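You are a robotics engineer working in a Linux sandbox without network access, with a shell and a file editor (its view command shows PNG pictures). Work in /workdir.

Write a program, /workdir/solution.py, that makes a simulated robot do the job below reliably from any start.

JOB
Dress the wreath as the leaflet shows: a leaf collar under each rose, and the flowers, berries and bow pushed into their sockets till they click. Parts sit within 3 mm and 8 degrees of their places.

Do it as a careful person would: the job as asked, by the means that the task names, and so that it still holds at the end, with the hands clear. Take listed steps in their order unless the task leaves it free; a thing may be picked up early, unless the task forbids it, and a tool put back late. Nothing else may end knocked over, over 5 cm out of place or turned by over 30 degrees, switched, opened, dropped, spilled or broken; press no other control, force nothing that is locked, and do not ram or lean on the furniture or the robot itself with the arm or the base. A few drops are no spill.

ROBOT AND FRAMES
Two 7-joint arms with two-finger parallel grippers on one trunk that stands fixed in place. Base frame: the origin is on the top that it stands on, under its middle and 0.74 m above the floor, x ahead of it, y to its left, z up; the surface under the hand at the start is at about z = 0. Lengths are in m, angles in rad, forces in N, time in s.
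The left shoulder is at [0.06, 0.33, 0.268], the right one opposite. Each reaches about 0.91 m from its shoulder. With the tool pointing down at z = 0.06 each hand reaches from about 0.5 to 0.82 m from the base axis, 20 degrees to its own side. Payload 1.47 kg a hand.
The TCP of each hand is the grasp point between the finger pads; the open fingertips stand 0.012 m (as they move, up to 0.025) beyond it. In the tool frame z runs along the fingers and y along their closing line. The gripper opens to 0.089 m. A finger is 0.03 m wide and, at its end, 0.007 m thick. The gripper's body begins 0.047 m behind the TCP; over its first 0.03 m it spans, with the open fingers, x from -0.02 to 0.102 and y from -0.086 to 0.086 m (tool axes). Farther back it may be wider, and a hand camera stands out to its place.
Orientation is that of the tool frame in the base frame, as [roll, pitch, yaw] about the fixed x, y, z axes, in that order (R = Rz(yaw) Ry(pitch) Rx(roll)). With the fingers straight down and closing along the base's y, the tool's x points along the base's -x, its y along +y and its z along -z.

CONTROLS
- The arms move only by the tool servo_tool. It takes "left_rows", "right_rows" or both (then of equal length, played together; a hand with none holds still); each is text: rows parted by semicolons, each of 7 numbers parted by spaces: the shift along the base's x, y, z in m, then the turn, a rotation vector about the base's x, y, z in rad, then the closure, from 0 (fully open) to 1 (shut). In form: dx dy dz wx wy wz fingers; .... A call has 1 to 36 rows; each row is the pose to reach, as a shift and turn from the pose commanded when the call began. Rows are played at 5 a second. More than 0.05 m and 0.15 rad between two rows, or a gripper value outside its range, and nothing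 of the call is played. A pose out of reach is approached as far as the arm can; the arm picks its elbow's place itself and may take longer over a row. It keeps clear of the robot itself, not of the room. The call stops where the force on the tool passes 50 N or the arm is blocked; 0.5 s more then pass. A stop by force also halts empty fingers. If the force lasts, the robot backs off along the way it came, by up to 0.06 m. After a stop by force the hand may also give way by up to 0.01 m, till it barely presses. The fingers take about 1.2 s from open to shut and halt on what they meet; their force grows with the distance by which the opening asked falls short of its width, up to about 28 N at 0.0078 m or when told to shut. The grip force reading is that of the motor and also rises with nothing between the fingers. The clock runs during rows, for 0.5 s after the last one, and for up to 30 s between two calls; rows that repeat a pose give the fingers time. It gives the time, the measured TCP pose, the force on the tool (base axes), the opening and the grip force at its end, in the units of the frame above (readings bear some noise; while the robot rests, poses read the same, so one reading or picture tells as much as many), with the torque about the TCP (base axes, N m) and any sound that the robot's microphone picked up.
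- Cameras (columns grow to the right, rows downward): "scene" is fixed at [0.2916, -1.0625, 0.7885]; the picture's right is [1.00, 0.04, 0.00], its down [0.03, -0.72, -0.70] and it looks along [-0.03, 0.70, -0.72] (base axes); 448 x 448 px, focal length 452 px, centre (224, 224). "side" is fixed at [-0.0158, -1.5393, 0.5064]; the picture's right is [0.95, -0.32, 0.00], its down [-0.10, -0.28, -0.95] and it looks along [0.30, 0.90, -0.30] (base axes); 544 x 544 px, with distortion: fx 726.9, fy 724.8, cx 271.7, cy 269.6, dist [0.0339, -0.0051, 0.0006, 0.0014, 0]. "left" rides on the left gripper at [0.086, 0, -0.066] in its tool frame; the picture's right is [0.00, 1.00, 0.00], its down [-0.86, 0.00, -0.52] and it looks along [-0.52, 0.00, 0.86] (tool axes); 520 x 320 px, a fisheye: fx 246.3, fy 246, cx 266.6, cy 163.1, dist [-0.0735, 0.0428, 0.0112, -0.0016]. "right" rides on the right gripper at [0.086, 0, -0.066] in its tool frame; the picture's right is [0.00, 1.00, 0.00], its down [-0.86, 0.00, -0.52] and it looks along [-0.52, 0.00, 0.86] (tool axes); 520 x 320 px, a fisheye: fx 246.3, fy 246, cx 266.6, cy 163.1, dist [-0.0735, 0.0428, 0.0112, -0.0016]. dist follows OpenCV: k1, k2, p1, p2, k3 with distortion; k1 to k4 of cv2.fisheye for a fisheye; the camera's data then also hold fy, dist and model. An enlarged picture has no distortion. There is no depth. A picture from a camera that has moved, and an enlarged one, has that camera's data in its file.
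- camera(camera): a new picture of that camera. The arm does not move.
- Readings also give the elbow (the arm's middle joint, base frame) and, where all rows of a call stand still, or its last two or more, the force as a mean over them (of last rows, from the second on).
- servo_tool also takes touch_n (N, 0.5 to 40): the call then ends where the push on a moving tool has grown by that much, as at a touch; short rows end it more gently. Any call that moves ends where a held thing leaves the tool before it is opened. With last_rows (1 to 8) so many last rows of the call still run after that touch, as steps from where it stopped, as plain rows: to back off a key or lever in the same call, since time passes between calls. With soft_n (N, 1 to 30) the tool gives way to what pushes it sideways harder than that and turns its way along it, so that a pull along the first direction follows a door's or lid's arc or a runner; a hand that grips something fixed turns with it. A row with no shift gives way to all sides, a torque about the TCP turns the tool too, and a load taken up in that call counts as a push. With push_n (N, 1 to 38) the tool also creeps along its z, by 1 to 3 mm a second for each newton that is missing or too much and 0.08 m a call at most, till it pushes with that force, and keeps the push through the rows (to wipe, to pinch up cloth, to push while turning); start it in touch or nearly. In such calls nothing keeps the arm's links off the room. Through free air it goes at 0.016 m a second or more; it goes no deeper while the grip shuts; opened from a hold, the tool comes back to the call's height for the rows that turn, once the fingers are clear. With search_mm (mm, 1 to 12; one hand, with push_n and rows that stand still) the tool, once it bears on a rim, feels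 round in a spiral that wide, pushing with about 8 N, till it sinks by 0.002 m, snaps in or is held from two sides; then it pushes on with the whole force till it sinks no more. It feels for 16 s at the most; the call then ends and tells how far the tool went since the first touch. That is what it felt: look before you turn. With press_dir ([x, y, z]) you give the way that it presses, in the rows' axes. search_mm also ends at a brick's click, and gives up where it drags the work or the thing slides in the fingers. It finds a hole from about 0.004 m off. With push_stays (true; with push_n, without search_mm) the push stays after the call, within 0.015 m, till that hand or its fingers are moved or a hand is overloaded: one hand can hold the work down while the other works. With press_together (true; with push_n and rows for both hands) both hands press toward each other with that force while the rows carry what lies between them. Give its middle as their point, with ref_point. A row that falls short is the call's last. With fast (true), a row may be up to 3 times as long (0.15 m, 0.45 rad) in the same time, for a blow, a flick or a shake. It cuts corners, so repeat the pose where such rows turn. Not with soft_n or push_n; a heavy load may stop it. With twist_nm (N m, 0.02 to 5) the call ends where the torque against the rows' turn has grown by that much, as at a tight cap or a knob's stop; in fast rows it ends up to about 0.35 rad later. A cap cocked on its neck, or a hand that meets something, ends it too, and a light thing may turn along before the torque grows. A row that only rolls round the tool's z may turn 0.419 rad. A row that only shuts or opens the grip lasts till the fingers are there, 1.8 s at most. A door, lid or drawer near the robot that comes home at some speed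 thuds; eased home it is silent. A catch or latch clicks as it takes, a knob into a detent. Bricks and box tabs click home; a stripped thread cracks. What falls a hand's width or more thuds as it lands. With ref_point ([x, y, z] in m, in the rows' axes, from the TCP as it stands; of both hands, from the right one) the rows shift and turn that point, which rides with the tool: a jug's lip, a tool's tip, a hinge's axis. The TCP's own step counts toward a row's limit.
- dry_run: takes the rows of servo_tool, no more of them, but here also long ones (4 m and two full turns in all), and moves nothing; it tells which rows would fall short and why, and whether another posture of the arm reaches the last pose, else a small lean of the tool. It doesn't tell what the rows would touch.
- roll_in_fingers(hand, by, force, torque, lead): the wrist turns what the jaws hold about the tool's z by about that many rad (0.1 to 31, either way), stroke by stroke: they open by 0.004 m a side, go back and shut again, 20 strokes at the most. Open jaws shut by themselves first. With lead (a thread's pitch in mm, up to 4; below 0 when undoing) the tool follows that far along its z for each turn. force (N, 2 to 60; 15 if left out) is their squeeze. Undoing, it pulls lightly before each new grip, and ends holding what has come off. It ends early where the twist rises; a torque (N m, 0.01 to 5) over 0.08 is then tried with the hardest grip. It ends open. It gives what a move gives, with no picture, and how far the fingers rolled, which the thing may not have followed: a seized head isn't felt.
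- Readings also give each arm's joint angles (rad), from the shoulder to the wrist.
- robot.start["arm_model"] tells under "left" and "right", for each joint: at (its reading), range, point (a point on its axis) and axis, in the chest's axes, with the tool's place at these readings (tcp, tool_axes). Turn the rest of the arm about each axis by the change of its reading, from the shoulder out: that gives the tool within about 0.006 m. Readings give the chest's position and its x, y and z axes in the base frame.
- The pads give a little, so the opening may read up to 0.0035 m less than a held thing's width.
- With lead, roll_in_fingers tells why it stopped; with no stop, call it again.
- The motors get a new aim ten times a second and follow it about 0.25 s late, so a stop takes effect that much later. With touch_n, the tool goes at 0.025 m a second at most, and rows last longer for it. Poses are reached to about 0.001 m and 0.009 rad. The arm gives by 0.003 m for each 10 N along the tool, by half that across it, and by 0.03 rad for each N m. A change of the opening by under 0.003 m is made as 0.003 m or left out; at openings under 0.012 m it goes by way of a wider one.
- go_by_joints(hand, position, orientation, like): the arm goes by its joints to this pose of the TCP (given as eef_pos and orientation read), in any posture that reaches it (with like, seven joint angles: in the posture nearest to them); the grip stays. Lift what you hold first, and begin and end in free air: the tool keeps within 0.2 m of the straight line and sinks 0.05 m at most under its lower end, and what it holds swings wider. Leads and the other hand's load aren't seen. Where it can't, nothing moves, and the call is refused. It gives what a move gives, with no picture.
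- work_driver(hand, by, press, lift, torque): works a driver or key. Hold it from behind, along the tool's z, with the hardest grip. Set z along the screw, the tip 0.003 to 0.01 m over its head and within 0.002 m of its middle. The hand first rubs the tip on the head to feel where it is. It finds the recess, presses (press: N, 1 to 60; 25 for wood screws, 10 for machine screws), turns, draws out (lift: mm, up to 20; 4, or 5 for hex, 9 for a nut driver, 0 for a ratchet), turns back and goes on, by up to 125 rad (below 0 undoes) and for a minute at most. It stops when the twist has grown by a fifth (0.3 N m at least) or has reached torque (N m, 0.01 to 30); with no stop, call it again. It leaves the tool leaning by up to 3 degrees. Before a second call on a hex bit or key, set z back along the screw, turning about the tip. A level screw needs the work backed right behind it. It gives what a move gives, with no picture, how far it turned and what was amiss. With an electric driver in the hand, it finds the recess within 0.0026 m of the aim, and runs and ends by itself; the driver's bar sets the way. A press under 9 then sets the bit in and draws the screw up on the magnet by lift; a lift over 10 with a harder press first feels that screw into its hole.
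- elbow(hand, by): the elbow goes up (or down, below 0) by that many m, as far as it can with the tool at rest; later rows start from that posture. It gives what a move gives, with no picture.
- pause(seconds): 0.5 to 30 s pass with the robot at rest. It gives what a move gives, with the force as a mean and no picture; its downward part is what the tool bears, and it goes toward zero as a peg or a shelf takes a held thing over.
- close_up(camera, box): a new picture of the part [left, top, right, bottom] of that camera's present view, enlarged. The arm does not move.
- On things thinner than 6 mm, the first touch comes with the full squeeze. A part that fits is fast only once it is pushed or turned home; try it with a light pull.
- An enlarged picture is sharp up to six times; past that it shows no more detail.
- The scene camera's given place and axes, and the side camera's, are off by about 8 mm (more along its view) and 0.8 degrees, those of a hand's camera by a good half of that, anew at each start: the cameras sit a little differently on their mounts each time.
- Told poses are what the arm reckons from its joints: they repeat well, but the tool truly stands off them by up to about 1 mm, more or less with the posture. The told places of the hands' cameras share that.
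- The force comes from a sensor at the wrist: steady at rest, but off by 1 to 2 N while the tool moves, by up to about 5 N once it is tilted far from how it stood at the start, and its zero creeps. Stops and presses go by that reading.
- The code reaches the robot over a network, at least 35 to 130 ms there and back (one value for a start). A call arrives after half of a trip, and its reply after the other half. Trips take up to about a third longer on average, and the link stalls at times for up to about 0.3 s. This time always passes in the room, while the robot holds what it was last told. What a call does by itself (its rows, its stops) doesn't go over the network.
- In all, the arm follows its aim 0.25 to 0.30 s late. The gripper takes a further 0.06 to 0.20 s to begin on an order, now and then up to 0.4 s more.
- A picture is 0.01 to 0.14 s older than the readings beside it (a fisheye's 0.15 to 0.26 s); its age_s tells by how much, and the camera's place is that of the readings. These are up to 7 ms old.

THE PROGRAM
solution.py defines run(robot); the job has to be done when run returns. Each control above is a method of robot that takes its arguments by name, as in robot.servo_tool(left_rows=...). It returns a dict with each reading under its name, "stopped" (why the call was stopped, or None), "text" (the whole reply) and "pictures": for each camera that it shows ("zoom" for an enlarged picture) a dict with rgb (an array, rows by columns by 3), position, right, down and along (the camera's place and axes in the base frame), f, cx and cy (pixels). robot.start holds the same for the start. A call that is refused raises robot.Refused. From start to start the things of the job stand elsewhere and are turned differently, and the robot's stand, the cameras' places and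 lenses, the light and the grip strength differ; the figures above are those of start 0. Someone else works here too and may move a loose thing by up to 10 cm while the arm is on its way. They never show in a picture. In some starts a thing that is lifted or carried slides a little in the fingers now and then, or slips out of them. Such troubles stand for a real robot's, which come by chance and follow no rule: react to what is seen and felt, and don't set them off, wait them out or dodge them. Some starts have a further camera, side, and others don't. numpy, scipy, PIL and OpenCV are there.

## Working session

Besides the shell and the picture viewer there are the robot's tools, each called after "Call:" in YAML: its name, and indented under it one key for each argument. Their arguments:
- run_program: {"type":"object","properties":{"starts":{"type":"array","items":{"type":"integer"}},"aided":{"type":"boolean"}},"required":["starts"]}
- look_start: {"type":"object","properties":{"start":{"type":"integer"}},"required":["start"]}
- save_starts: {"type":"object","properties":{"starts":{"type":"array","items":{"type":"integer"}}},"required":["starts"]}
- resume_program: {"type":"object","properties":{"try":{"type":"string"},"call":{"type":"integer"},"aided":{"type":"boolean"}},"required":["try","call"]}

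Start 0 reads:
clock: 0.0
left_eef_pos: [0.3888, -0.051, 0.2813]
left_orientation: [-3.141, 0.002, -3.14]
left_ft_force: [0.0, 0.0, 0.0]
left_wrist_torque: [0.0, 0.0, 0.0]
left_grip_width: 0.0888
left_grip_force: 0.2
left_joint angles: [0.766, 0.084, 0.098, 1.787, -0.01, 1.269, -2.274]
left_elbow: [0.1119, 0.273, 0.556]
right_eef_pos: [0.0677, -0.7303, 0.2866]
right_orientation: [-3.141, 0.0, -3.142]
right_ft_force: [0.0, 0.0, 0.0]
right_wrist_torque: [0.0, 0.0, 0.0]
right_grip_width: 0.0888
right_grip_force: 0.1
right_joint angles: [-1.395, -0.265, -0.14, 2.143, -0.038, 1.26, 1.625]
right_elbow: [0.0479, -0.3051, 0.5639]
chest position: [0.0002, 0.0002, 0.268]
chest axes: [[1.0, -0.0002, 0.0], [0.0002, 1.0, 0.0], [0.0, 0.0, 1.0]]
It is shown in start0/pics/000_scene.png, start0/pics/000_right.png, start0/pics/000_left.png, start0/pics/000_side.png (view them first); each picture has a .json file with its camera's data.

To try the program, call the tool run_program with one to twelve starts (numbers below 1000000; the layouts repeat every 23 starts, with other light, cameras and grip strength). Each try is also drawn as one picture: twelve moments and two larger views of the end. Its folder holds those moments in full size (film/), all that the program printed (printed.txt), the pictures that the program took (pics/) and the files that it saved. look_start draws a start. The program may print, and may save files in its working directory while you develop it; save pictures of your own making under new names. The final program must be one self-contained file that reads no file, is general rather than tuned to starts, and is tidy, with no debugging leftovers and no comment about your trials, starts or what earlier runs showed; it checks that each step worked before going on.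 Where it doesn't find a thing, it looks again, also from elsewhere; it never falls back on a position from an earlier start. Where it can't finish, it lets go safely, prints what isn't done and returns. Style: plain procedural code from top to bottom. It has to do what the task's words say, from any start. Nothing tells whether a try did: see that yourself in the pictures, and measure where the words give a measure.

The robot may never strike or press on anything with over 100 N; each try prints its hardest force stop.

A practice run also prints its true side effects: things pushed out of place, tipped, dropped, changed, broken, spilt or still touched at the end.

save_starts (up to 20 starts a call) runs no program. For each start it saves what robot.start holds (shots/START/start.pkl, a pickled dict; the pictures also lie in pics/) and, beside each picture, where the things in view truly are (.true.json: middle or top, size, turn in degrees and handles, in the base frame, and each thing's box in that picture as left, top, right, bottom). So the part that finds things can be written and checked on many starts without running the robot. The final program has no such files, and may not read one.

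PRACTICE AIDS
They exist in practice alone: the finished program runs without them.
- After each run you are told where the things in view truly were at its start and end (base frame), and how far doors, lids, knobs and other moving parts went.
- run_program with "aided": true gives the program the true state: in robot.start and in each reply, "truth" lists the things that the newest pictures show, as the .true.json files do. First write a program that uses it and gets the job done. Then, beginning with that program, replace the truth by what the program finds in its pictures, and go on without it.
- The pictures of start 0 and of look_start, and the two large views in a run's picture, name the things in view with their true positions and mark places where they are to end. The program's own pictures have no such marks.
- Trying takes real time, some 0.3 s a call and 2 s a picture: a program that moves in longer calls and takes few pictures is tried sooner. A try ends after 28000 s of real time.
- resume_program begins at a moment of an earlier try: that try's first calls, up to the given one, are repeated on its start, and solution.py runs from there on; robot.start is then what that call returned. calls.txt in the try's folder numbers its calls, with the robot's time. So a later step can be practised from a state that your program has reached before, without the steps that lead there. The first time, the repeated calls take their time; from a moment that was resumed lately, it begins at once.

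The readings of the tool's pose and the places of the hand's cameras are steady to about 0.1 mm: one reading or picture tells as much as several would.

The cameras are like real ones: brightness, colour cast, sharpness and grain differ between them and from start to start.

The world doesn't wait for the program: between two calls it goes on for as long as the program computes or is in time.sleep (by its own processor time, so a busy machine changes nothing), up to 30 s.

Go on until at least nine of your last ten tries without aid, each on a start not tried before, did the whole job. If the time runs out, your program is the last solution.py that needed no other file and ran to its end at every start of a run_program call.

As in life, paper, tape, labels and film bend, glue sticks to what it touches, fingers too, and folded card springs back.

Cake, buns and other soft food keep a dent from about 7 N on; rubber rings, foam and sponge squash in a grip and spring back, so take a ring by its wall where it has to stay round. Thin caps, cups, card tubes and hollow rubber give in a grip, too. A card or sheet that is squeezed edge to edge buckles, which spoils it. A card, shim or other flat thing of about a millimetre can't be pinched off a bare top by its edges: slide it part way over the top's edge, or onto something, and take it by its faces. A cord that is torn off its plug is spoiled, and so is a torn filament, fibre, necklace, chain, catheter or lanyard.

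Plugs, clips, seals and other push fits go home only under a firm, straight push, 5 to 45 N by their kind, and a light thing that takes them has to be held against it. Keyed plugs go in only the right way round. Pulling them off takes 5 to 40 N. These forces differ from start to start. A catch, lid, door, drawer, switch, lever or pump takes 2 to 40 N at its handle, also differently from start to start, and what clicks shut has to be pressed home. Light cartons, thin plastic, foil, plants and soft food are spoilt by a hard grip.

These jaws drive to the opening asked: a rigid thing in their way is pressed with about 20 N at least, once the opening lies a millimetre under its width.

```bash
cd /workdir && ls -laR . | head -50 && cat start0/pics/*.json | head -200; nproc; free -g; python3 -V; python3 -c "import cv2, scipy, numpy; print(cv2.__version__, scipy.__version__, numpy.__version__)"
```

```text
.:
total 16
drwxr-xr-x  4 agent agent 4096 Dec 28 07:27 .
drwxr-xr-x 22 root  root  4096 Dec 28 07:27 ..
drwxr-xr-x  2 agent agent 4096 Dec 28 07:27 pics
drwxr-xr-x  3 agent agent 4096 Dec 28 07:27 start0

./pics:
total 8
drwxr-xr-x 2 agent agent 4096 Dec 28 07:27 .
drwxr-xr-x 4 agent agent 4096 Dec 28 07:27 ..

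./start0:
total 12
drwxr-xr-x 3 agent agent 4096 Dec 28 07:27 .
drwxr-xr-x 4 agent agent 4096 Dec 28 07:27 ..
drwxr-xr-x 2 agent agent 4096 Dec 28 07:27 pics

./start0/pics:
total 1280
drwxr-xr-x 2 agent agent   4096 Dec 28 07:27 .
drwxr-xr-x 3 agent agent   4096 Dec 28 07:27 ..
-rw-r--r-- 1 agent agent    271 Jan  1  1970 000_left.json
-rw-r--r-- 1 agent agent 299483 Jan  1  1970 000_left.png
-rw-r--r-- 1 agent agent    274 Jan  1  1970 000_right.json
-rw-r--r-- 1 agent agent 211907 Jan  1  1970 000_right.png
-rw-r--r-- 1 agent agent    197 Jan  1  1970 000_scene.json
-rw-r--r-- 1 agent agent 335219 Jan  1  1970 000_scene.png
-rw-r--r-- 1 agent agent    278 Jan  1  1970 000_side.json
-rw-r--r-- 1 agent agent 431003 Jan  1  1970 000_side.png
{"position": [0.3025, -0.0514, 0.3484], "right": [-0.0025, 1.0, 0.0007], "down": [0.8554, 0.0017, 0.518], "along": [0.518, 0.0019, -0.8554], "f": 246.3, "cx": 266.6, "cy": 163.1, "fy": 246.0, "dist": [-0.0735, 0.0428, 0.0112, -0.0016], "model": "fisheye", "age_s": 0.177}{"position": [-0.0191, -0.7303, 0.3528], "right": [0.0003, 1.0, 0.0007], "down": [0.8566, -0.0006, 0.5161], "along": [0.5161, 0.0005, -0.8566], "f": 246.3, "cx": 266.6, "cy": 163.1, "fy": 246.0, "dist": [-0.0735, 0.0428, 0.0112, -0.0016], "model": "fisheye", "age_s": 0.202}{"position": [0.2916, -1.0625, 0.7885], "right": [0.9993, 0.0382, 0.0], "down": [0.0273, -0.7151, -0.6985], "along": [-0.0267, 0.698, -0.7156], "f": 451.5, "cx": 224.0, "cy": 224.0, "age_s": 0.091}{"position": [-0.0158, -1.5393, 0.5064], "right": [0.9479, -0.3187, 0.0], "down": [-0.0951, -0.2829, -0.9544], "along": [0.3042, 0.9047, -0.2984], "f": 726.9, "cx": 271.7, "cy": 269.6, "fy": 724.8, "dist": [0.0339, -0.0051, 0.0006, 0.0014, 0], "model": "radial", "age_s": 0.115}2
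               total        used        free      shared  buff/cache   available
Mem:               3           0           3           0           0           3
Swap:              0           0           0
Python 3.13.15
4.12.0 1.16.1 2.3.5
```

View /workdir/start0/pics/000_scene.png

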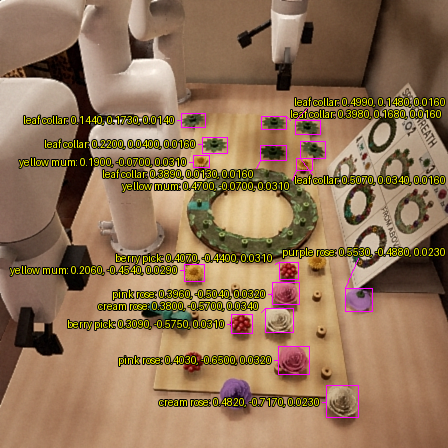

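View /workdir/start0/pics/000_right.png

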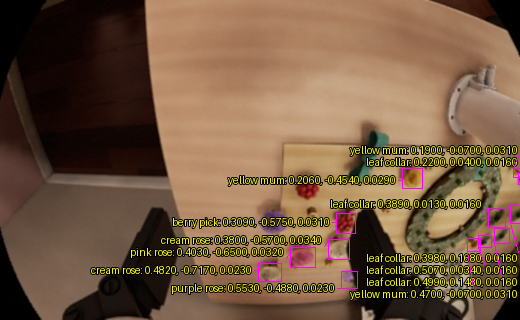

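View /workdir/start0/pics/000_left.png

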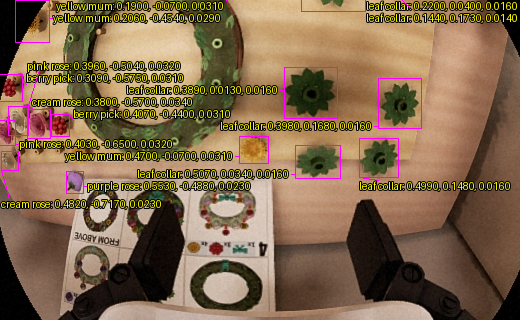

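View /workdir/start0/pics/000_side.png

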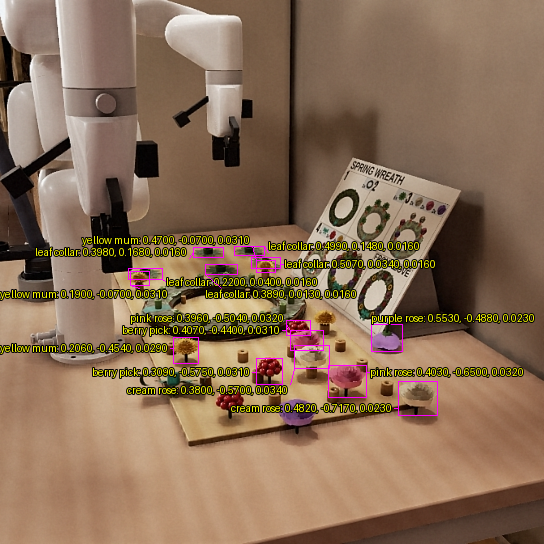

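Call:
save_starts:
  starts: [0,1,2,3,4,5,6,7,8,9,10,11]

```text
shots/0: start.pkl, pics/000_scene.true.json, pics/000_right.true.json, pics/000_left.true.json, pics/000_side.true.json
shots/1: start.pkl, pics/000_scene.true.json, pics/000_right.true.json, pics/000_left.true.json, pics/000_side.true.json
shots/2: start.pkl, pics/000_scene.true.json, pics/000_right.true.json, pics/000_left.true.json, pics/000_side.true.json
shots/3: start.pkl, pics/000_scene.true.json, pics/000_right.true.json, pics/000_left.true.json, pics/000_side.true.json
shots/4: start.pkl, pics/000_scene.true.json, pics/000_right.true.json, pics/000_left.true.json, pics/000_side.true.json
shots/5: start.pkl, pics/000_scene.true.json, pics/000_right.true.json, pics/000_left.true.json, pics/000_side.true.json
shots/6: start.pkl, pics/000_scene.true.json, pics/000_right.true.json, pics/000_left.true.json, pics/000_side.true.json
shots/7: start.pkl, pics/000_scene.true.json, pics/000_right.true.json, pics/000_left.true.json, pics/000_side.true.json
shots/8: start.pkl, pics/000_scene.true.json, pics/000_right.true.json, pics/000_left.true.json, pics/000_side.true.json
shots/9: start.pkl, pics/000_scene.true.json, pics/000_right.true.json, pics/000_left.true.json, pics/000_side.true.json
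shots/10: start.pkl, pics/000_scene.true.json, pics/000_right.true.json, pics/000_left.true.json, pics/000_side.true.json
shots/11: start.pkl, pics/000_scene.true.json, pics/000_right.true.json, pics/000_left.true.json, pics/000_side.true.json
```

Call:
save_starts:
  starts: [12,13,14,15,16,17,18,19,20,21,22]

```text
shots/12: start.pkl, pics/000_scene.true.json, pics/000_right.true.json, pics/000_left.true.json, pics/000_side.true.json
shots/13: start.pkl, pics/000_scene.true.json, pics/000_right.true.json, pics/000_left.true.json, pics/000_side.true.json
shots/14: start.pkl, pics/000_scene.true.json, pics/000_right.true.json, pics/000_left.true.json, pics/000_side.true.json
shots/15: start.pkl, pics/000_scene.true.json, pics/000_right.true.json, pics/000_left.true.json, pics/000_side.true.json
shots/16: start.pkl, pics/000_scene.true.json, pics/000_right.true.json, pics/000_left.true.json, pics/000_side.true.json
shots/17: start.pkl, pics/000_scene.true.json, pics/000_right.true.json, pics/000_left.true.json, pics/000_side.true.json
shots/18: start.pkl, pics/000_scene.true.json, pics/000_right.true.json, pics/000_left.true.json, pics/000_side.true.json
shots/19: start.pkl, pics/000_scene.true.json, pics/000_right.true.json, pics/000_left.true.json, pics/000_side.true.json
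shots/20: start.pkl, pics/000_scene.true.json, pics/000_right.true.json, pics/000_left.true.json, pics/000_side.true.json
shots/21: start.pkl, pics/000_scene.true.json, pics/000_right.true.json, pics/000_left.true.json, pics/000_side.true.json
shots/22: start.pkl, pics/000_scene.true.json, pics/000_right.true.json, pics/000_left.true.json, pics/000_side.true.json
```

```bash
cd /workdir && ls -R shots/0; cat shots/0/pics/000_scene.true.json; python3 -c "
import pickle
d=pickle.load(open('shots/0/start.pkl','rb'))
for k,v in d.items():
    if k=='pictures':
        for kk,vv in v.items(): print(kk,{a:(b.shape if hasattr(b,'shape') and b.size>10 else b) for a,b in vv.items()})
    else: print(k,repr(v))
"
```

```text
shots/0:
pics
start.pkl

shots/0/pics:
000_left.json
000_left.png
000_left.true.json
000_right.json
000_right.png
000_right.true.json
000_scene.json
000_scene.png
000_scene.true.json
000_side.json
000_side.png
000_side.true.json
{"time_s": 0.0, "things": [{"name": "leaf collar", "centre": [0.22, 0.04, 0.016], "size": [0.074, 0.074, 0.014], "yaw": -90.0, "tilt": 0, "foot_top_z": [0.009, 0.023], "box": [202, 137, 227, 153]}, {"name": "leaf collar", "centre": [0.144, 0.173, 0.014], "size": [0.074, 0.074, 0.014], "yaw": -56.0, "tilt": 12, "foot_top_z": [-0.003, 0.031], "box": [181, 113, 205, 127]}, {"name": "leaf collar", "centre": [0.389, 0.013, 0.016], "size": [0.074, 0.074, 0.014], "yaw": 155.0, "tilt": 0, "foot_top_z": [0.009, 0.023], "box": [260, 145, 286, 160]}, {"name": "leaf collar", "centre": [0.398, 0.168, 0.016], "size": [0.074, 0.074, 0.014], "yaw": 100.0, "tilt": 0, "foot_top_z": [0.009, 0.023], "box": [261, 116, 286, 129]}, {"name": "leaf collar", "centre": [0.507, 0.034, 0.016], "size": [0.074, 0.074, 0.014], "yaw": -110.0, "tilt": 16, "foot_top_z":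 [-0.004, 0.035], "box": [300, 141, 325, 158]}, {"name": "leaf collar", "centre": [0.499, 0.148, 0.016], "size": [0.074, 0.074, 0.014], "yaw": -7.0, "tilt": 0, "foot_top_z": [0.009, 0.023], "box": [295, 120, 320, 134]}, {"name": "yellow mum", "centre": [0.19, -0.07, 0.031], "size": [0.041, 0.041, 0.04], "yaw": -90.0, "tilt": 0, "foot_top_z": [0.011, 0.051], "box": [193, 155, 209, 167]}, {"name": "purple rose", "centre": [0.553, -0.488, 0.023], "size": [0.049, 0.049, 0.046], "yaw": 54.0, "tilt": 180, "foot_top_z": [0.0, 0.046], "box": [345, 288, 372, 311]}, {"name": "berry pick", "centre": [0.407, -0.44, 0.031], "size": [0.039, 0.039, 0.044], "yaw": -81.0, "tilt": 0, "foot_top_z": [0.009, 0.053], "box": [279, 262, 298, 279]}, {"name": "pink rose", "centre": [0.403, -0.65, 0.032], "size": [0.049, 0.049, 0.046], "yaw": 120.0, "tilt": 0, "foot_top_z": [0.009, 0.055], "box": [278, 346, 309, 374]}, {"name": "yellow mum", "centre": [0.47, -0.07, 0.031], "size": [0.041, 0.041, 0.04], "yaw": -90.0, "tilt": 0, "foot_top_z": [0.011, 0.051], "box": [296, 158, 312, 170]}, {"name": "cream rose", "centre": [0.482, -0.717, 0.023], "size": [0.049, 0.049, 0.046], "yaw": 105.0, "tilt": 0, "foot_top_z": [0.0, 0.046], "box": [326, 385, 358, 417]}, {"name": "berry pick", "centre": [0.309, -0.575, 0.031], "size": [0.039, 0.039, 0.044], "yaw": -82.0, "tilt": 0, "foot_top_z": [0.009, 0.053], "box": [231, 314, 252, 333]}, {"name": "cream rose", "centre": [0.38, -0.57, 0.034], "size": [0.049, 0.049, 0.046], "yaw": -90.0, "tilt": 0, "foot_top_z": [0.011, 0.057], "box": [265, 308, 293, 332]}, {"name": "yellow mum", "centre": [0.206, -0.454, 0.029], "size": [0.041, 0.041, 0.04], "yaw": -78.0, "tilt": 0, "foot_top_z": [0.009, 0.049], "box": [184, 264, 204, 281]}, {"name": "pink rose", "centre": [0.396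, -0.504, 0.032], "size": [0.049, 0.049, 0.046], "yaw": -104.0, "tilt": 0, "foot_top_z": [0.009, 0.055], "box": [272, 282, 299, 304]}]}stopped None
text 'clock: 0.0\nleft_eef_pos: [0.3888, -0.051, 0.2813]\nleft_orientation: [-3.141, 0.002, -3.14]\nleft_ft_force: [0.0, 0.0, 0.0]\nleft_wrist_torque: [0.0, 0.0, 0.0]\nleft_grip_width: 0.0888\nleft_grip_force: 0.2\nleft_joint angles: [0.766, 0.084, 0.098, 1.787, -0.01, 1.269, -2.274]\nleft_elbow: [0.1119, 0.273, 0.556]\nright_eef_pos: [0.0677, -0.7303, 0.2866]\nright_orientation: [-3.141, 0.0, -3.142]\nright_ft_force: [0.0, 0.0, 0.0]\nright_wrist_torque: [0.0, 0.0, 0.0]\nright_grip_width: 0.0888\nright_grip_force: 0.1\nright_joint angles: [-1.395, -0.265, -0.14, 2.143, -0.038, 1.26, 1.625]\nright_elbow: [0.0479, -0.3051, 0.5639]\nchest position: [0.0002, 0.0002, 0.268]\nchest axes: [[1.0, -0.0002, 0.0], [0.0002, 1.0, 0.0], [0.0, 0.0, 1.0]]'
clock 0.0
left_eef_pos [0.3888, -0.051, 0.2813]
left_orientation [-3.141, 0.002, -3.14]
left_ft_force [0.0, 0.0, 0.0]
left_wrist_torque [0.0, 0.0, 0.0]
left_grip_width 0.0888
left_grip_force 0.2
left_joint angles [0.766, 0.084, 0.098, 1.787, -0.01, 1.269, -2.274]
left_elbow [0.1119, 0.273, 0.556]
right_eef_pos [0.0677, -0.7303, 0.2866]
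right_orientation [-3.141, 0.0, -3.142]
right_ft_force [0.0, 0.0, 0.0]
right_wrist_torque [0.0, 0.0, 0.0]
right_grip_width 0.0888
right_grip_force 0.1
right_joint angles [-1.395, -0.265, -0.14, 2.143, -0.038, 1.26, 1.625]
right_elbow [0.0479, -0.3051, 0.5639]
chest position [0.0002, 0.0002, 0.268]
chest axes [[1.0, -0.0002, 0.0], [0.0002, 1.0, 0.0], [0.0, 0.0, 1.0]]
scene {'position': array([ 0.2916, -1.0625,  0.7885]), 'right': array([0.9993, 0.0382, 0.    ]), 'down': array([ 0.0273, -0.7151, -0.6985]), 'along': array([-0.0267,  0.698 , -0.7156]), 'f': 451.5, 'cx': 224.0, 'cy': 224.0, 'age_s': 0.091, 'rgb': (448, 448, 3)}
right {'position': array([-0.0191, -0.7303,  0.3528]), 'right': array([3.e-04, 1.e+00, 7.e-04]), 'down': array([ 8.566e-01, -6.000e-04,  5.161e-01]), 'along': array([ 5.161e-01,  5.000e-04, -8.566e-01]), 'f': 246.3, 'cx': 266.6, 'cy': 163.1, 'fy': 246.0, 'dist': array([-0.0735,  0.0428,  0.0112, -0.0016]), 'model': 'fisheye', 'age_s': 0.202, 'rgb': (320, 520, 3)}
left {'position': array([ 0.3025, -0.0514,  0.3484]), 'right': array([-2.5e-03,  1.0e+00,  7.0e-04]), 'down': array([0.8554, 0.0017, 0.518 ]), 'along': array([ 0.518 ,  0.0019, -0.8554]), 'f': 246.3, 'cx': 266.6, 'cy': 163.1, 'fy': 246.0, 'dist': array([-0.0735,  0.0428,  0.0112, -0.0016]), 'model': 'fisheye', 'age_s': 0.177, 'rgb': (320, 520, 3)}
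side {'position': array([-0.0158, -1.5393,  0.5064]), 'right': array([ 0.9479, -0.3187,  0.    ]), 'down': array([-0.0951, -0.2829, -0.9544]), 'along': array([ 0.3042,  0.9047, -0.2984]), 'f': 726.9, 'cx': 271.7, 'cy': 269.6, 'fy': 724.8, 'dist': array([ 0.0339, -0.0051,  0.0006,  0.0014,  0.    ]), 'model': 'radial', 'age_s': 0.115, 'rgb': (544, 544, 3)}
arm_model {'left': {'at': [0.76585, 0.0843, 0.09756, 1.78792, -0.0103, 1.26938, -2.27329], 'range': [[-3.05433, 3.05433], [-2.02458, 2.05949], [-3.05433, 3.05433], [-0.05236, 3.15905], [-3.05433, 3.05433], [-1.65806, 3.10669], [-3.05433, 3.05433]], 'point': [[0.06, 0.33, 0.0], [0.06, 0.33, 0.0], [0.0778, 0.3129, 0.292], [0.1118, 0.2731, 0.2876], [0.3392, 0.0069, 0.2601], [0.3392, 0.0069, 0.2601], [0.3885, -0.0509, 0.1631]], 'axis': [[0.0, 0.0, -1.0], [0.6932, 0.7208, 0.0], [-0.0607, 0.0584, -0.9964], [0.7599, 0.65, -0.0082], [-0.619, 0.7273, 0.2965], [0.7619, 0.6477, 0.0016], [-0.0015, -0.0007, 1.0]], 'slides': [False, False, False, False, False, False, False], 'tcp': [0.3888, -0.0508, 0.0133], 'tool_axes': [[-1.0, -0.0021, -0.0015], [-0.0021, 1.0, 0.0007], [0.0015, 0.0007, -1.0]]}, 'right': {'at': [-1.39382, -0.26459, -0.14015, 2.14379, -0.03892, 1.26083, 1.6249], 'range': [[-3.05433, 3.05433], [-2.02458, 2.05949], [-3.05433, 3.05433], [-0.05236, 3.15905], [-3.05433, 3.05433], [-1.65806, 3.10669], [-3.05433, 3.05433]], 'point': [[0.06, -0.33, 0.0], [0.06, -0.33, 0.0], [0.0465, -0.2546, 0.2828], [0.0481, -0.3053, 0.2964], [0.0639, -0.6547, 0.2655], [0.0639, -0.6547, 0.2655], [0.0679, -0.7305, 0.1684]], 'axis': [[0.0, 0.0, 1.0], [0.9844, 0.1761, 0.0], [-0.046, 0.2574, 0.9652], [0.9985, 0.0417, 0.0365], [0.0509, -0.9508, -0.3057], [0.9986, 0.0536, -0.0005], [-0.0005, 0.0006, -1.0]], 'slides': [False, False, False, False,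 False, False, False], 'tcp': [0.0678, -0.7304, 0.0186], 'tool_axes': [[-1.0, 0.0005, 0.0005], [0.0005, 1.0, 0.0006], [-0.0005, 0.0006, -1.0]]}}
```

```bash
cd /workdir && mkdir -p v && python3 -c "
from PIL import Image
ims=[Image.open(f'shots/{s}/pics/000_scene.png').convert('RGB') for s in range(12)]
W=Image.new('RGB',(448*4,448*3))
for i,im in enumerate(ims): W.paste(im,((i%4)*448,(i//4)*448))
W.save('v/scenes.png')
Image.open('shots/0/pics/000_scene.png').resize((1344,1344),Image.LANCZOS).save('v/s0.png')
Image.open('shots/0/pics/000_left.png').resize((1560,960),Image.LANCZOS).save('v/l0.png')
"
```

```text
(no output)
```

View /workdir/v/scenes.png

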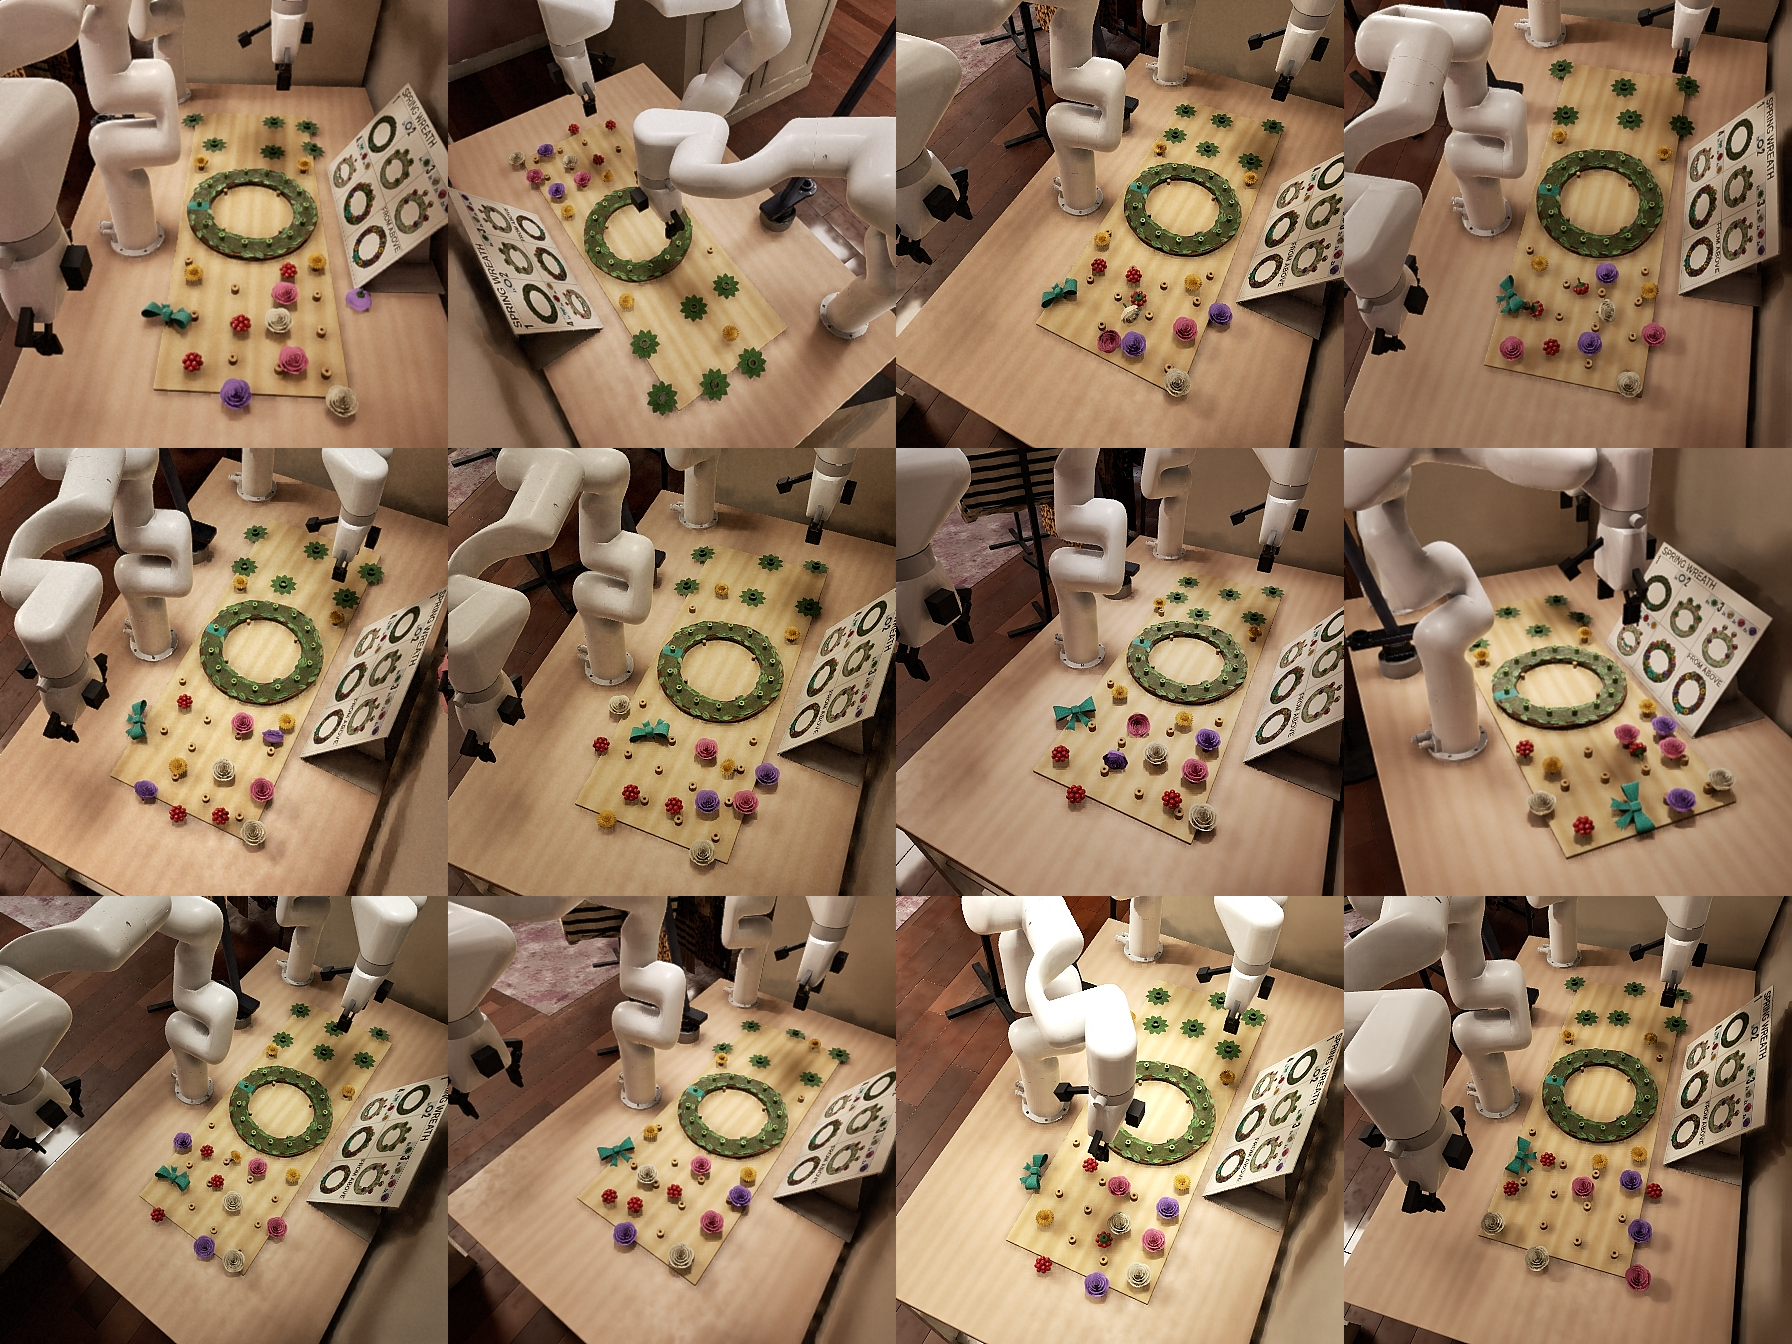

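View /workdir/v/s0.png

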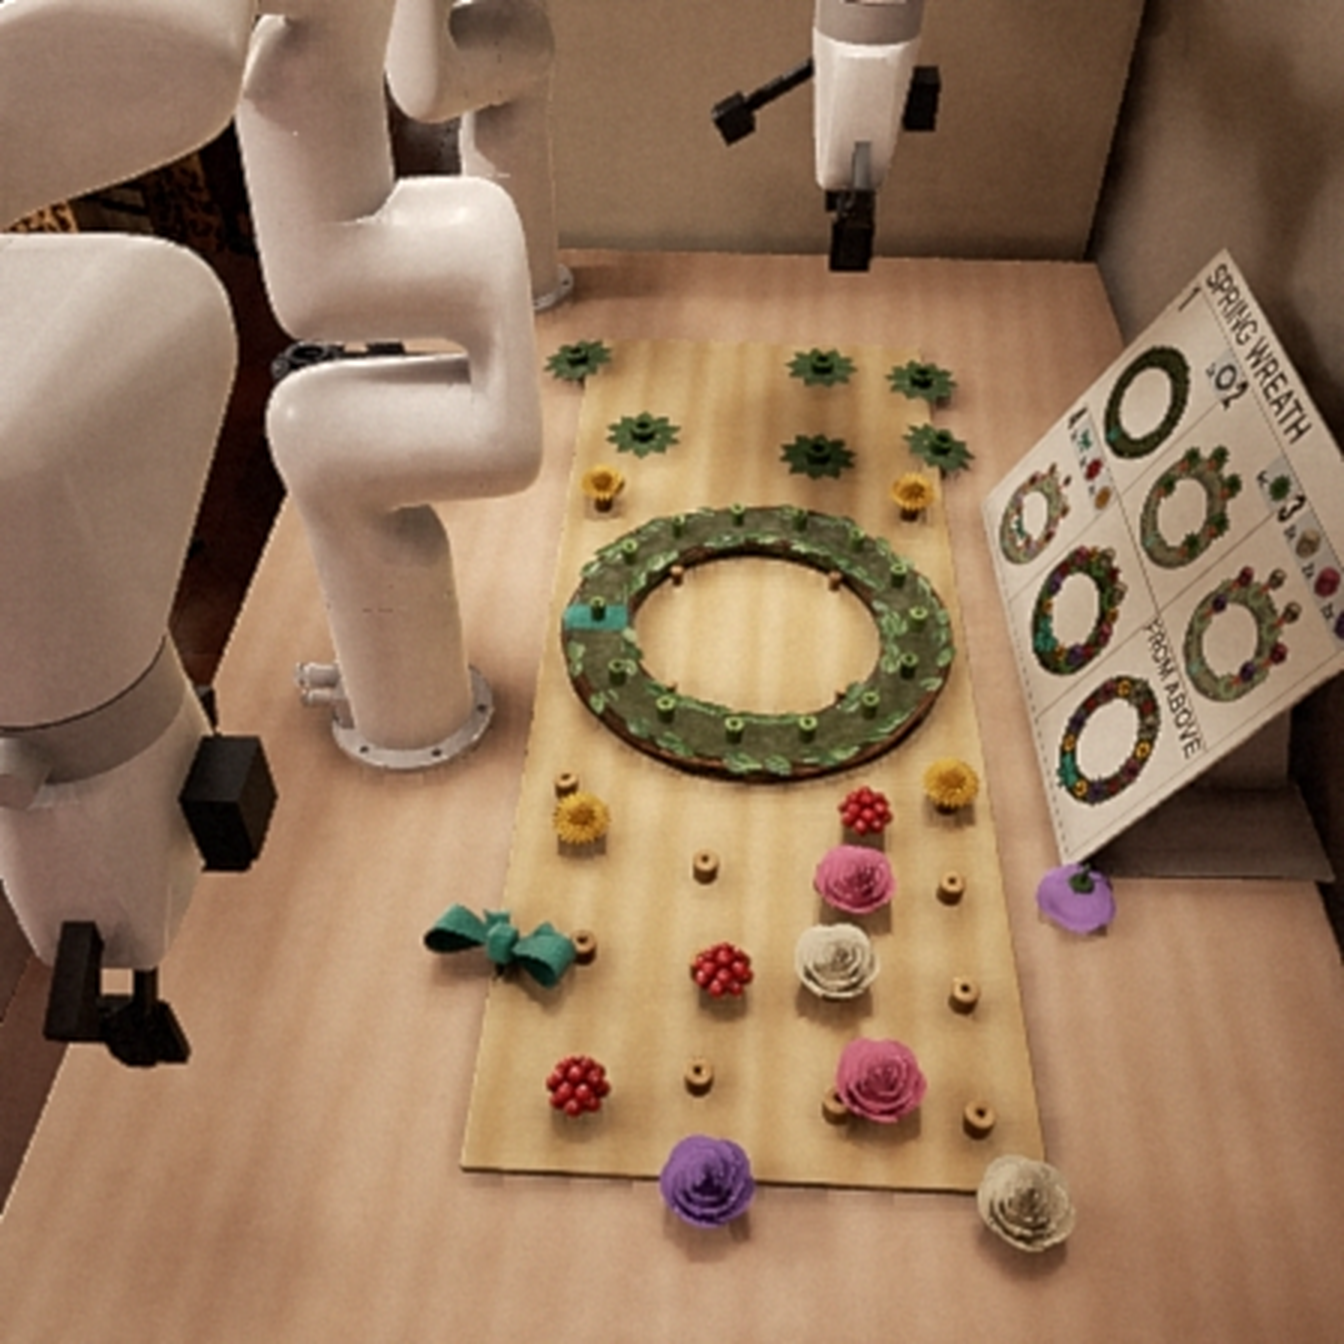

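View /workdir/v/l0.png

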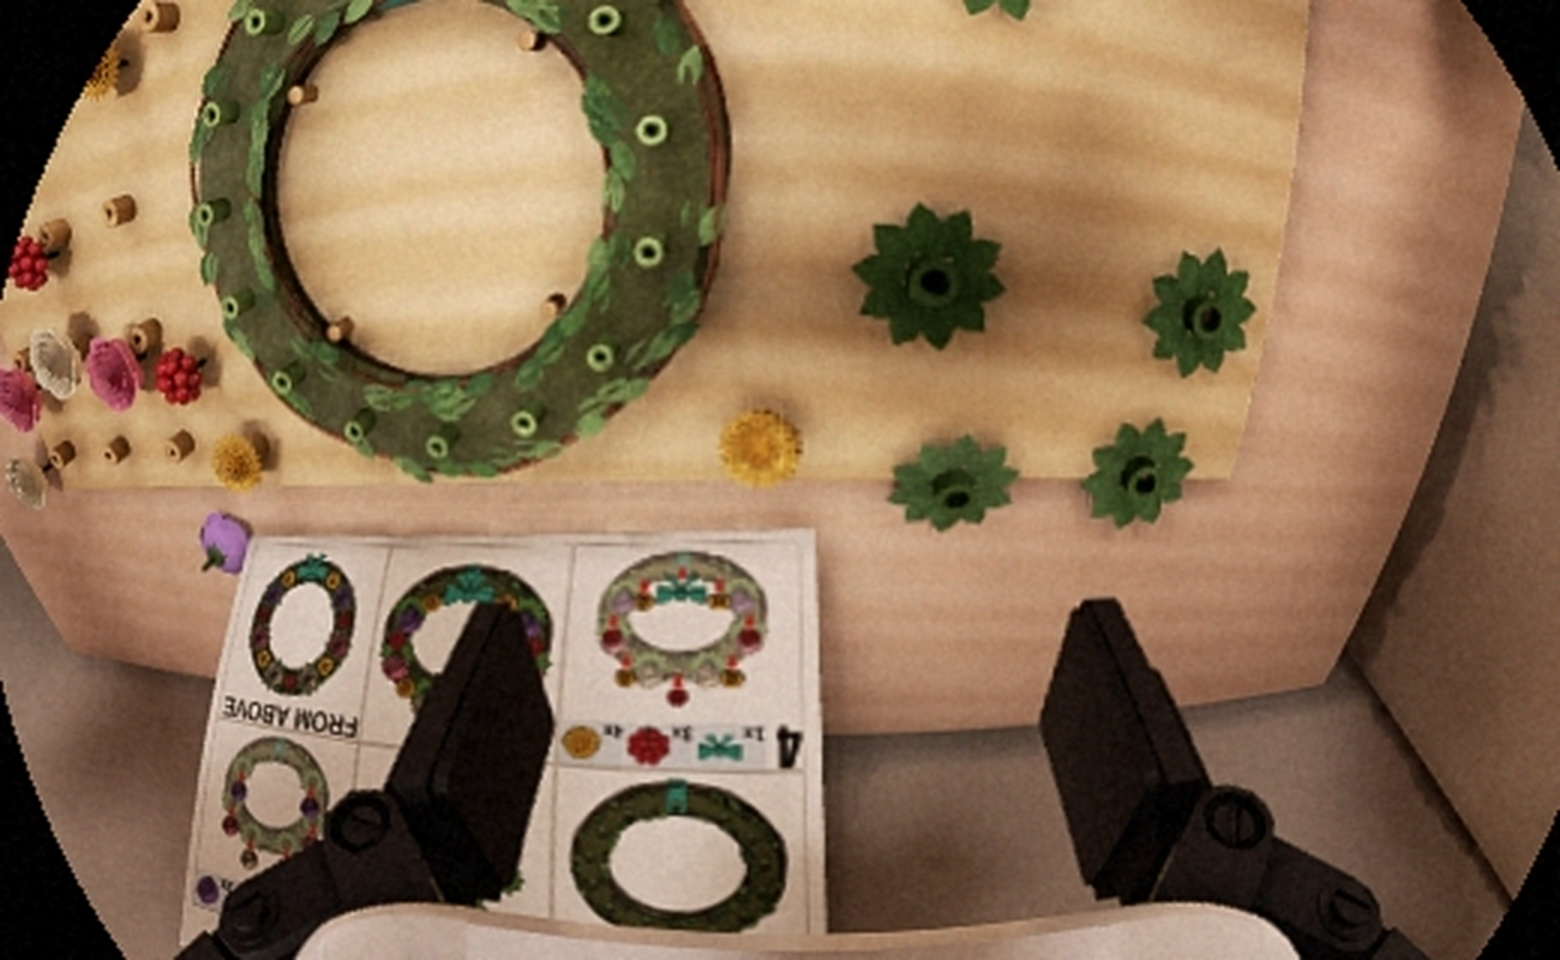

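```bash
cd /workdir && cat > tab.py <<'E'
import json,glob,sys,pickle
for s in map(int,sys.argv[1:]):
    T={}
    for f in glob.glob(f'shots/{s}/pics/*.true.json'):
        for t in json.load(open(f))['things']:
            T[(t['name'],tuple(t['centre']))]=t
    d=pickle.load(open(f'shots/{s}/start.pkl','rb'))
    print('== start',s,len(T),'L',d['left_eef_pos'],'R',d['right_eef_pos'],list(d['pictures']), d['pictures']['scene']['position'])
    for k in sorted(T):
        t=T[k]; print('  ',t['name'],t['centre'],t['yaw'],t['tilt'],t['foot_top_z'], {a:b for a,b in t.items() if a not in('name','centre','yaw','tilt','foot_top_z','box','size')} or '', t['size'] if s==0 or t['name'] not in ('leaf collar','yellow mum','berry pick','pink rose','cream rose','purple rose') else '')
E
python3 tab.py 0 1 2 3 4 5
```

```text
== start 0 16 L [0.3888, -0.051, 0.2813] R [0.0677, -0.7303, 0.2866] ['scene', 'right', 'left', 'side'] [ 0.2916 -1.0625  0.7885]
   berry pick [0.309, -0.575, 0.031] -82.0 0 [0.009, 0.053]  [0.039, 0.039, 0.044]
   berry pick [0.407, -0.44, 0.031] -81.0 0 [0.009, 0.053]  [0.039, 0.039, 0.044]
   cream rose [0.38, -0.57, 0.034] -90.0 0 [0.011, 0.057]  [0.049, 0.049, 0.046]
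   cream rose [0.482, -0.717, 0.023] 105.0 0 [0.0, 0.046]  [0.049, 0.049, 0.046]
   leaf collar [0.144, 0.173, 0.014] -56.0 12 [-0.003, 0.031]  [0.074, 0.074, 0.014]
   leaf collar [0.22, 0.04, 0.016] -90.0 0 [0.009, 0.023]  [0.074, 0.074, 0.014]
   leaf collar [0.389, 0.013, 0.016] 155.0 0 [0.009, 0.023]  [0.074, 0.074, 0.014]
   leaf collar [0.398, 0.168, 0.016] 100.0 0 [0.009, 0.023]  [0.074, 0.074, 0.014]
   leaf collar [0.499, 0.148, 0.016] -7.0 0 [0.009, 0.023]  [0.074, 0.074, 0.014]
   leaf collar [0.507, 0.034, 0.016] -110.0 16 [-0.004, 0.035]  [0.074, 0.074, 0.014]
   pink rose [0.396, -0.504, 0.032] -104.0 0 [0.009, 0.055]  [0.049, 0.049, 0.046]
   pink rose [0.403, -0.65, 0.032] 120.0 0 [0.009, 0.055]  [0.049, 0.049, 0.046]
   purple rose [0.553, -0.488, 0.023] 54.0 180 [0.0, 0.046]  [0.049, 0.049, 0.046]
   yellow mum [0.19, -0.07, 0.031] -90.0 0 [0.011, 0.051]  [0.041, 0.041, 0.04]
   yellow mum [0.206, -0.454, 0.029] -78.0 0 [0.009, 0.049]  [0.041, 0.041, 0.04]
   yellow mum [0.47, -0.07, 0.031] -90.0 0 [0.011, 0.051]  [0.041, 0.041, 0.04]
== start 1 16 L [0.3874, -0.0549, 0.2898] R [0.3677, -0.4471, 0.3177] ['scene', 'right', 'left', 'side'] [0.629  0.3255 1.0187]
   berry pick [0.238, -0.595, 0.031] -120.0 0 [0.009, 0.053]  
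   berry pick [0.349, -0.48, 0.031] -30.0 0 [0.009, 0.053]  
   cream rose [0.43, -0.52, 0.034] -90.0 0 [0.011, 0.057]  
   cream rose [0.566, -0.64, 0.023] -179.0 0 [0.0, 0.046]  
   leaf collar [0.27, 0.09, 0.016] -90.0 0 [0.009, 0.023]  
   leaf collar [0.343, 0.285, 0.013] -99.0 10 [-0.001, 0.028]  
   leaf collar [0.38, 0.09, 0.016] -56.0 0 [0.009, 0.023]  
   leaf collar [0.45, 0.273, 0.016] -179.0 14 [0.0, 0.032]  
   leaf collar [0.538, 0.096, 0.016] 2.0 0 [0.009, 0.023]  
   leaf collar [0.572, 0.225, 0.013] -123.0 10 [-0.003, 0.029]  
   pink rose [0.43, -0.435, 0.034] -90.0 0 [0.011, 0.057]  
   pink rose [0.548, -0.53, 0.032] -149.0 0 [0.009, 0.055]  
   purple rose [0.515, -0.44, 0.034] -90.0 0 [0.011, 0.057]  
   yellow mum [0.347, 0.2, 0.029] -63.0 0 [0.009, 0.049]  
   yellow mum [0.359, -0.406, 0.029] -47.0 0 [0.009, 0.049]  
   yellow mum [0.52, -0.02, 0.031] -90.0 0 [0.011, 0.051]  
== start 2 16 L [0.4621, -0.0109, 0.3032] R [0.068, -0.7304, 0.3492] ['scene', 'right', 'left', 'side'] [ 0.4847 -0.9295  0.8751]
   berry pick [0.308, -0.503, 0.031] -87.0 0 [0.009, 0.053]  
   berry pick [0.341, -0.547, 0.031] 75.0 180 [0.009, 0.053]  
   cream rose [0.336, -0.587, 0.032] -117.0 86 [-0.005, 0.068]  
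   cream rose [0.491, -0.686, 0.032] -90.0 0 [0.009, 0.055]  
   leaf collar [0.188, 0.156, 0.016] 22.0 0 [0.009, 0.023]  
   leaf collar [0.203, 0.026, 0.016] -5.0 0 [0.009, 0.023]  
   leaf collar [0.313, 0.162, 0.016] 53.0 0 [0.009, 0.023]  
   leaf collar [0.317, 0.012, 0.016] -137.0 0 [0.009, 0.023]  
   leaf collar [0.45, 0.019, 0.016] -150.0 0 [0.009, 0.023]  
   leaf collar [0.471, 0.209, 0.016] 22.0 0 [0.009, 0.023]  
   pink rose [0.321, -0.663, 0.025] -62.0 49 [-0.013, 0.063]  
   pink rose [0.465, -0.575, 0.034] -90.0 0 [0.011, 0.057]  
   purple rose [0.522, -0.503, 0.023] -149.0 0 [0.0, 0.046]  
   yellow mum [0.19, -0.07, 0.031] -90.0 0 [0.011, 0.051]  
   yellow mum [0.191, -0.443, 0.029] 82.0 0 [0.009, 0.049]  
   yellow mum [0.47, -0.07, 0.031] -90.0 0 [0.011, 0.051]  
== start 3 16 L [0.4618, -0.0223, 0.3377] R [0.0685, -0.7305, 0.3326] ['scene', 'right', 'left', 'side'] [ 0.4061 -1.0184  1.2796]
   berry pick [0.237, -0.558, 0.029] -113.0 135 [-0.006, 0.064]  
   berry pick [0.329, -0.482, 0.03] 105.0 136 [-0.003, 0.062]  
   cream rose [0.392, -0.532, 0.025] 54.0 49 [-0.016, 0.066]  
   cream rose [0.472, -0.687, 0.032] -84.0 0 [0.009, 0.055]  
   leaf collar [0.138, 0.191, 0.013] 118.0 10 [-0.003, 0.028]  
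   leaf collar [0.189, 0.018, 0.016] -113.0 0 [0.009, 0.023]  
   leaf collar [0.33, 0.152, 0.016] -39.0 0 [0.009, 0.023]  
   leaf collar [0.365, 0.04, 0.016] 73.0 0 [0.009, 0.023]  
   leaf collar [0.509, 0.048, 0.015] -102.0 14 [-0.002, 0.033]  
   leaf collar [0.509, 0.198, 0.015] 88.0 14 [-0.001, 0.031]  
   pink rose [0.213, -0.662, 0.032] 175.0 0 [0.009, 0.055]  
   pink rose [0.509, -0.566, 0.023] -125.0 0 [0.0, 0.046]  
   purple rose [0.383, -0.446, 0.032] -78.0 0 [0.009, 0.055]  
   yellow mum [0.19, -0.07, 0.031] -90.0 0 [0.011, 0.051]  
   yellow mum [0.223, -0.447, 0.029] 152.0 0 [0.009, 0.049]  
   yellow mum [0.47, -0.07, 0.031] -90.0 0 [0.011, 0.051]  
== start 4 16 L [0.459, -0.0632, 0.2324] R [0.1862, -0.7103, 0.3563] ['scene', 'right', 'left', 'side'] [ 0.6229 -1.0202  1.2357]
   berry pick [0.228, -0.467, 0.031] 179.0 0 [0.009, 0.053]  
   berry pick [0.43, -0.682, 0.031] 117.0 0 [0.009, 0.053]  
   cream rose [0.391, -0.586, 0.032] 29.0 0 [0.009, 0.055]  
   cream rose [0.508, -0.683, 0.023] -84.0 0 [0.0, 0.046]  
   leaf collar [0.14, 0.143, 0.013] 158.0 11 [-0.003, 0.029]  
   leaf collar [0.168, 0.005, 0.016] 96.0 0 [0.009, 0.023]  
   leaf collar [0.294, -0.009, 0.016] -38.0 0 [0.009, 0.023]  
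   leaf collar [0.33, 0.152, 0.016] -39.0 0 [0.009, 0.023]  
   leaf collar [0.468, 0.02, 0.016] -116.0 0 [0.009, 0.023]  
   leaf collar [0.5, 0.139, 0.016] 58.0 0 [0.009, 0.023]  
   pink rose [0.38, -0.462, 0.032] 119.0 0 [0.009, 0.055]  
   pink rose [0.487, -0.592, 0.032] -171.0 0 [0.009, 0.055]  
   purple rose [0.458, -0.464, 0.025] -172.0 49 [-0.013, 0.063]  
   yellow mum [0.19, -0.07, 0.031] -90.0 0 [0.011, 0.051]  
   yellow mum [0.292, -0.62, 0.029] -170.0 0 [0.009, 0.049]  
   yellow mum [0.47, -0.07, 0.031] -90.0 0 [0.011, 0.051]  
== start 5 16 L [0.4625, -0.0146, 0.3432] R [0.0683, -0.7304, 0.2929] ['scene', 'right', 'left', 'side'] [ 0.5555 -1.1281  1.1801]
   berry pick [0.15, -0.555, 0.022] 143.0 0 [0.0, 0.044]  
   berry pick [0.362, -0.635, 0.031] 77.0 0 [0.009, 0.053]  
   cream rose [0.145, -0.444, 0.023] 76.0 0 [0.0, 0.046]  
   cream rose [0.452, -0.706, 0.023] -80.0 0 [0.0, 0.046]  
   leaf collar [0.135, 0.163, 0.012] -21.0 10 [-0.002, 0.027]  
   leaf collar [0.141, 0.014, 0.013] -6.0 10 [-0.001, 0.027]  
   leaf collar [0.33, 0.04, 0.016] -56.0 0 [0.009, 0.023]  
   leaf collar [0.337, 0.199, 0.016] -149.0 0 [0.009, 0.023]  
   leaf collar [0.466, 0.235, 0.013] 122.0 10 [-0.003, 0.029]  
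   leaf collar [0.486, 0.062, 0.016] 89.0 0 [0.009, 0.023]  
   pink rose [0.38, -0.485, 0.034] -90.0 0 [0.011, 0.057]  
   pink rose [0.5, -0.574, 0.032] 7.0 0 [0.009, 0.055]  
   purple rose [0.524, -0.489, 0.023] 97.0 0 [0.0, 0.046]  
   yellow mum [0.24, -0.712, 0.02] 1.0 0 [0.0, 0.04]  
   yellow mum [0.244, 0.018, 0.029] 97.0 0 [0.009, 0.049]  
   yellow mum [0.47, -0.07, 0.031] -90.0 0 [0.011, 0.051]  
```

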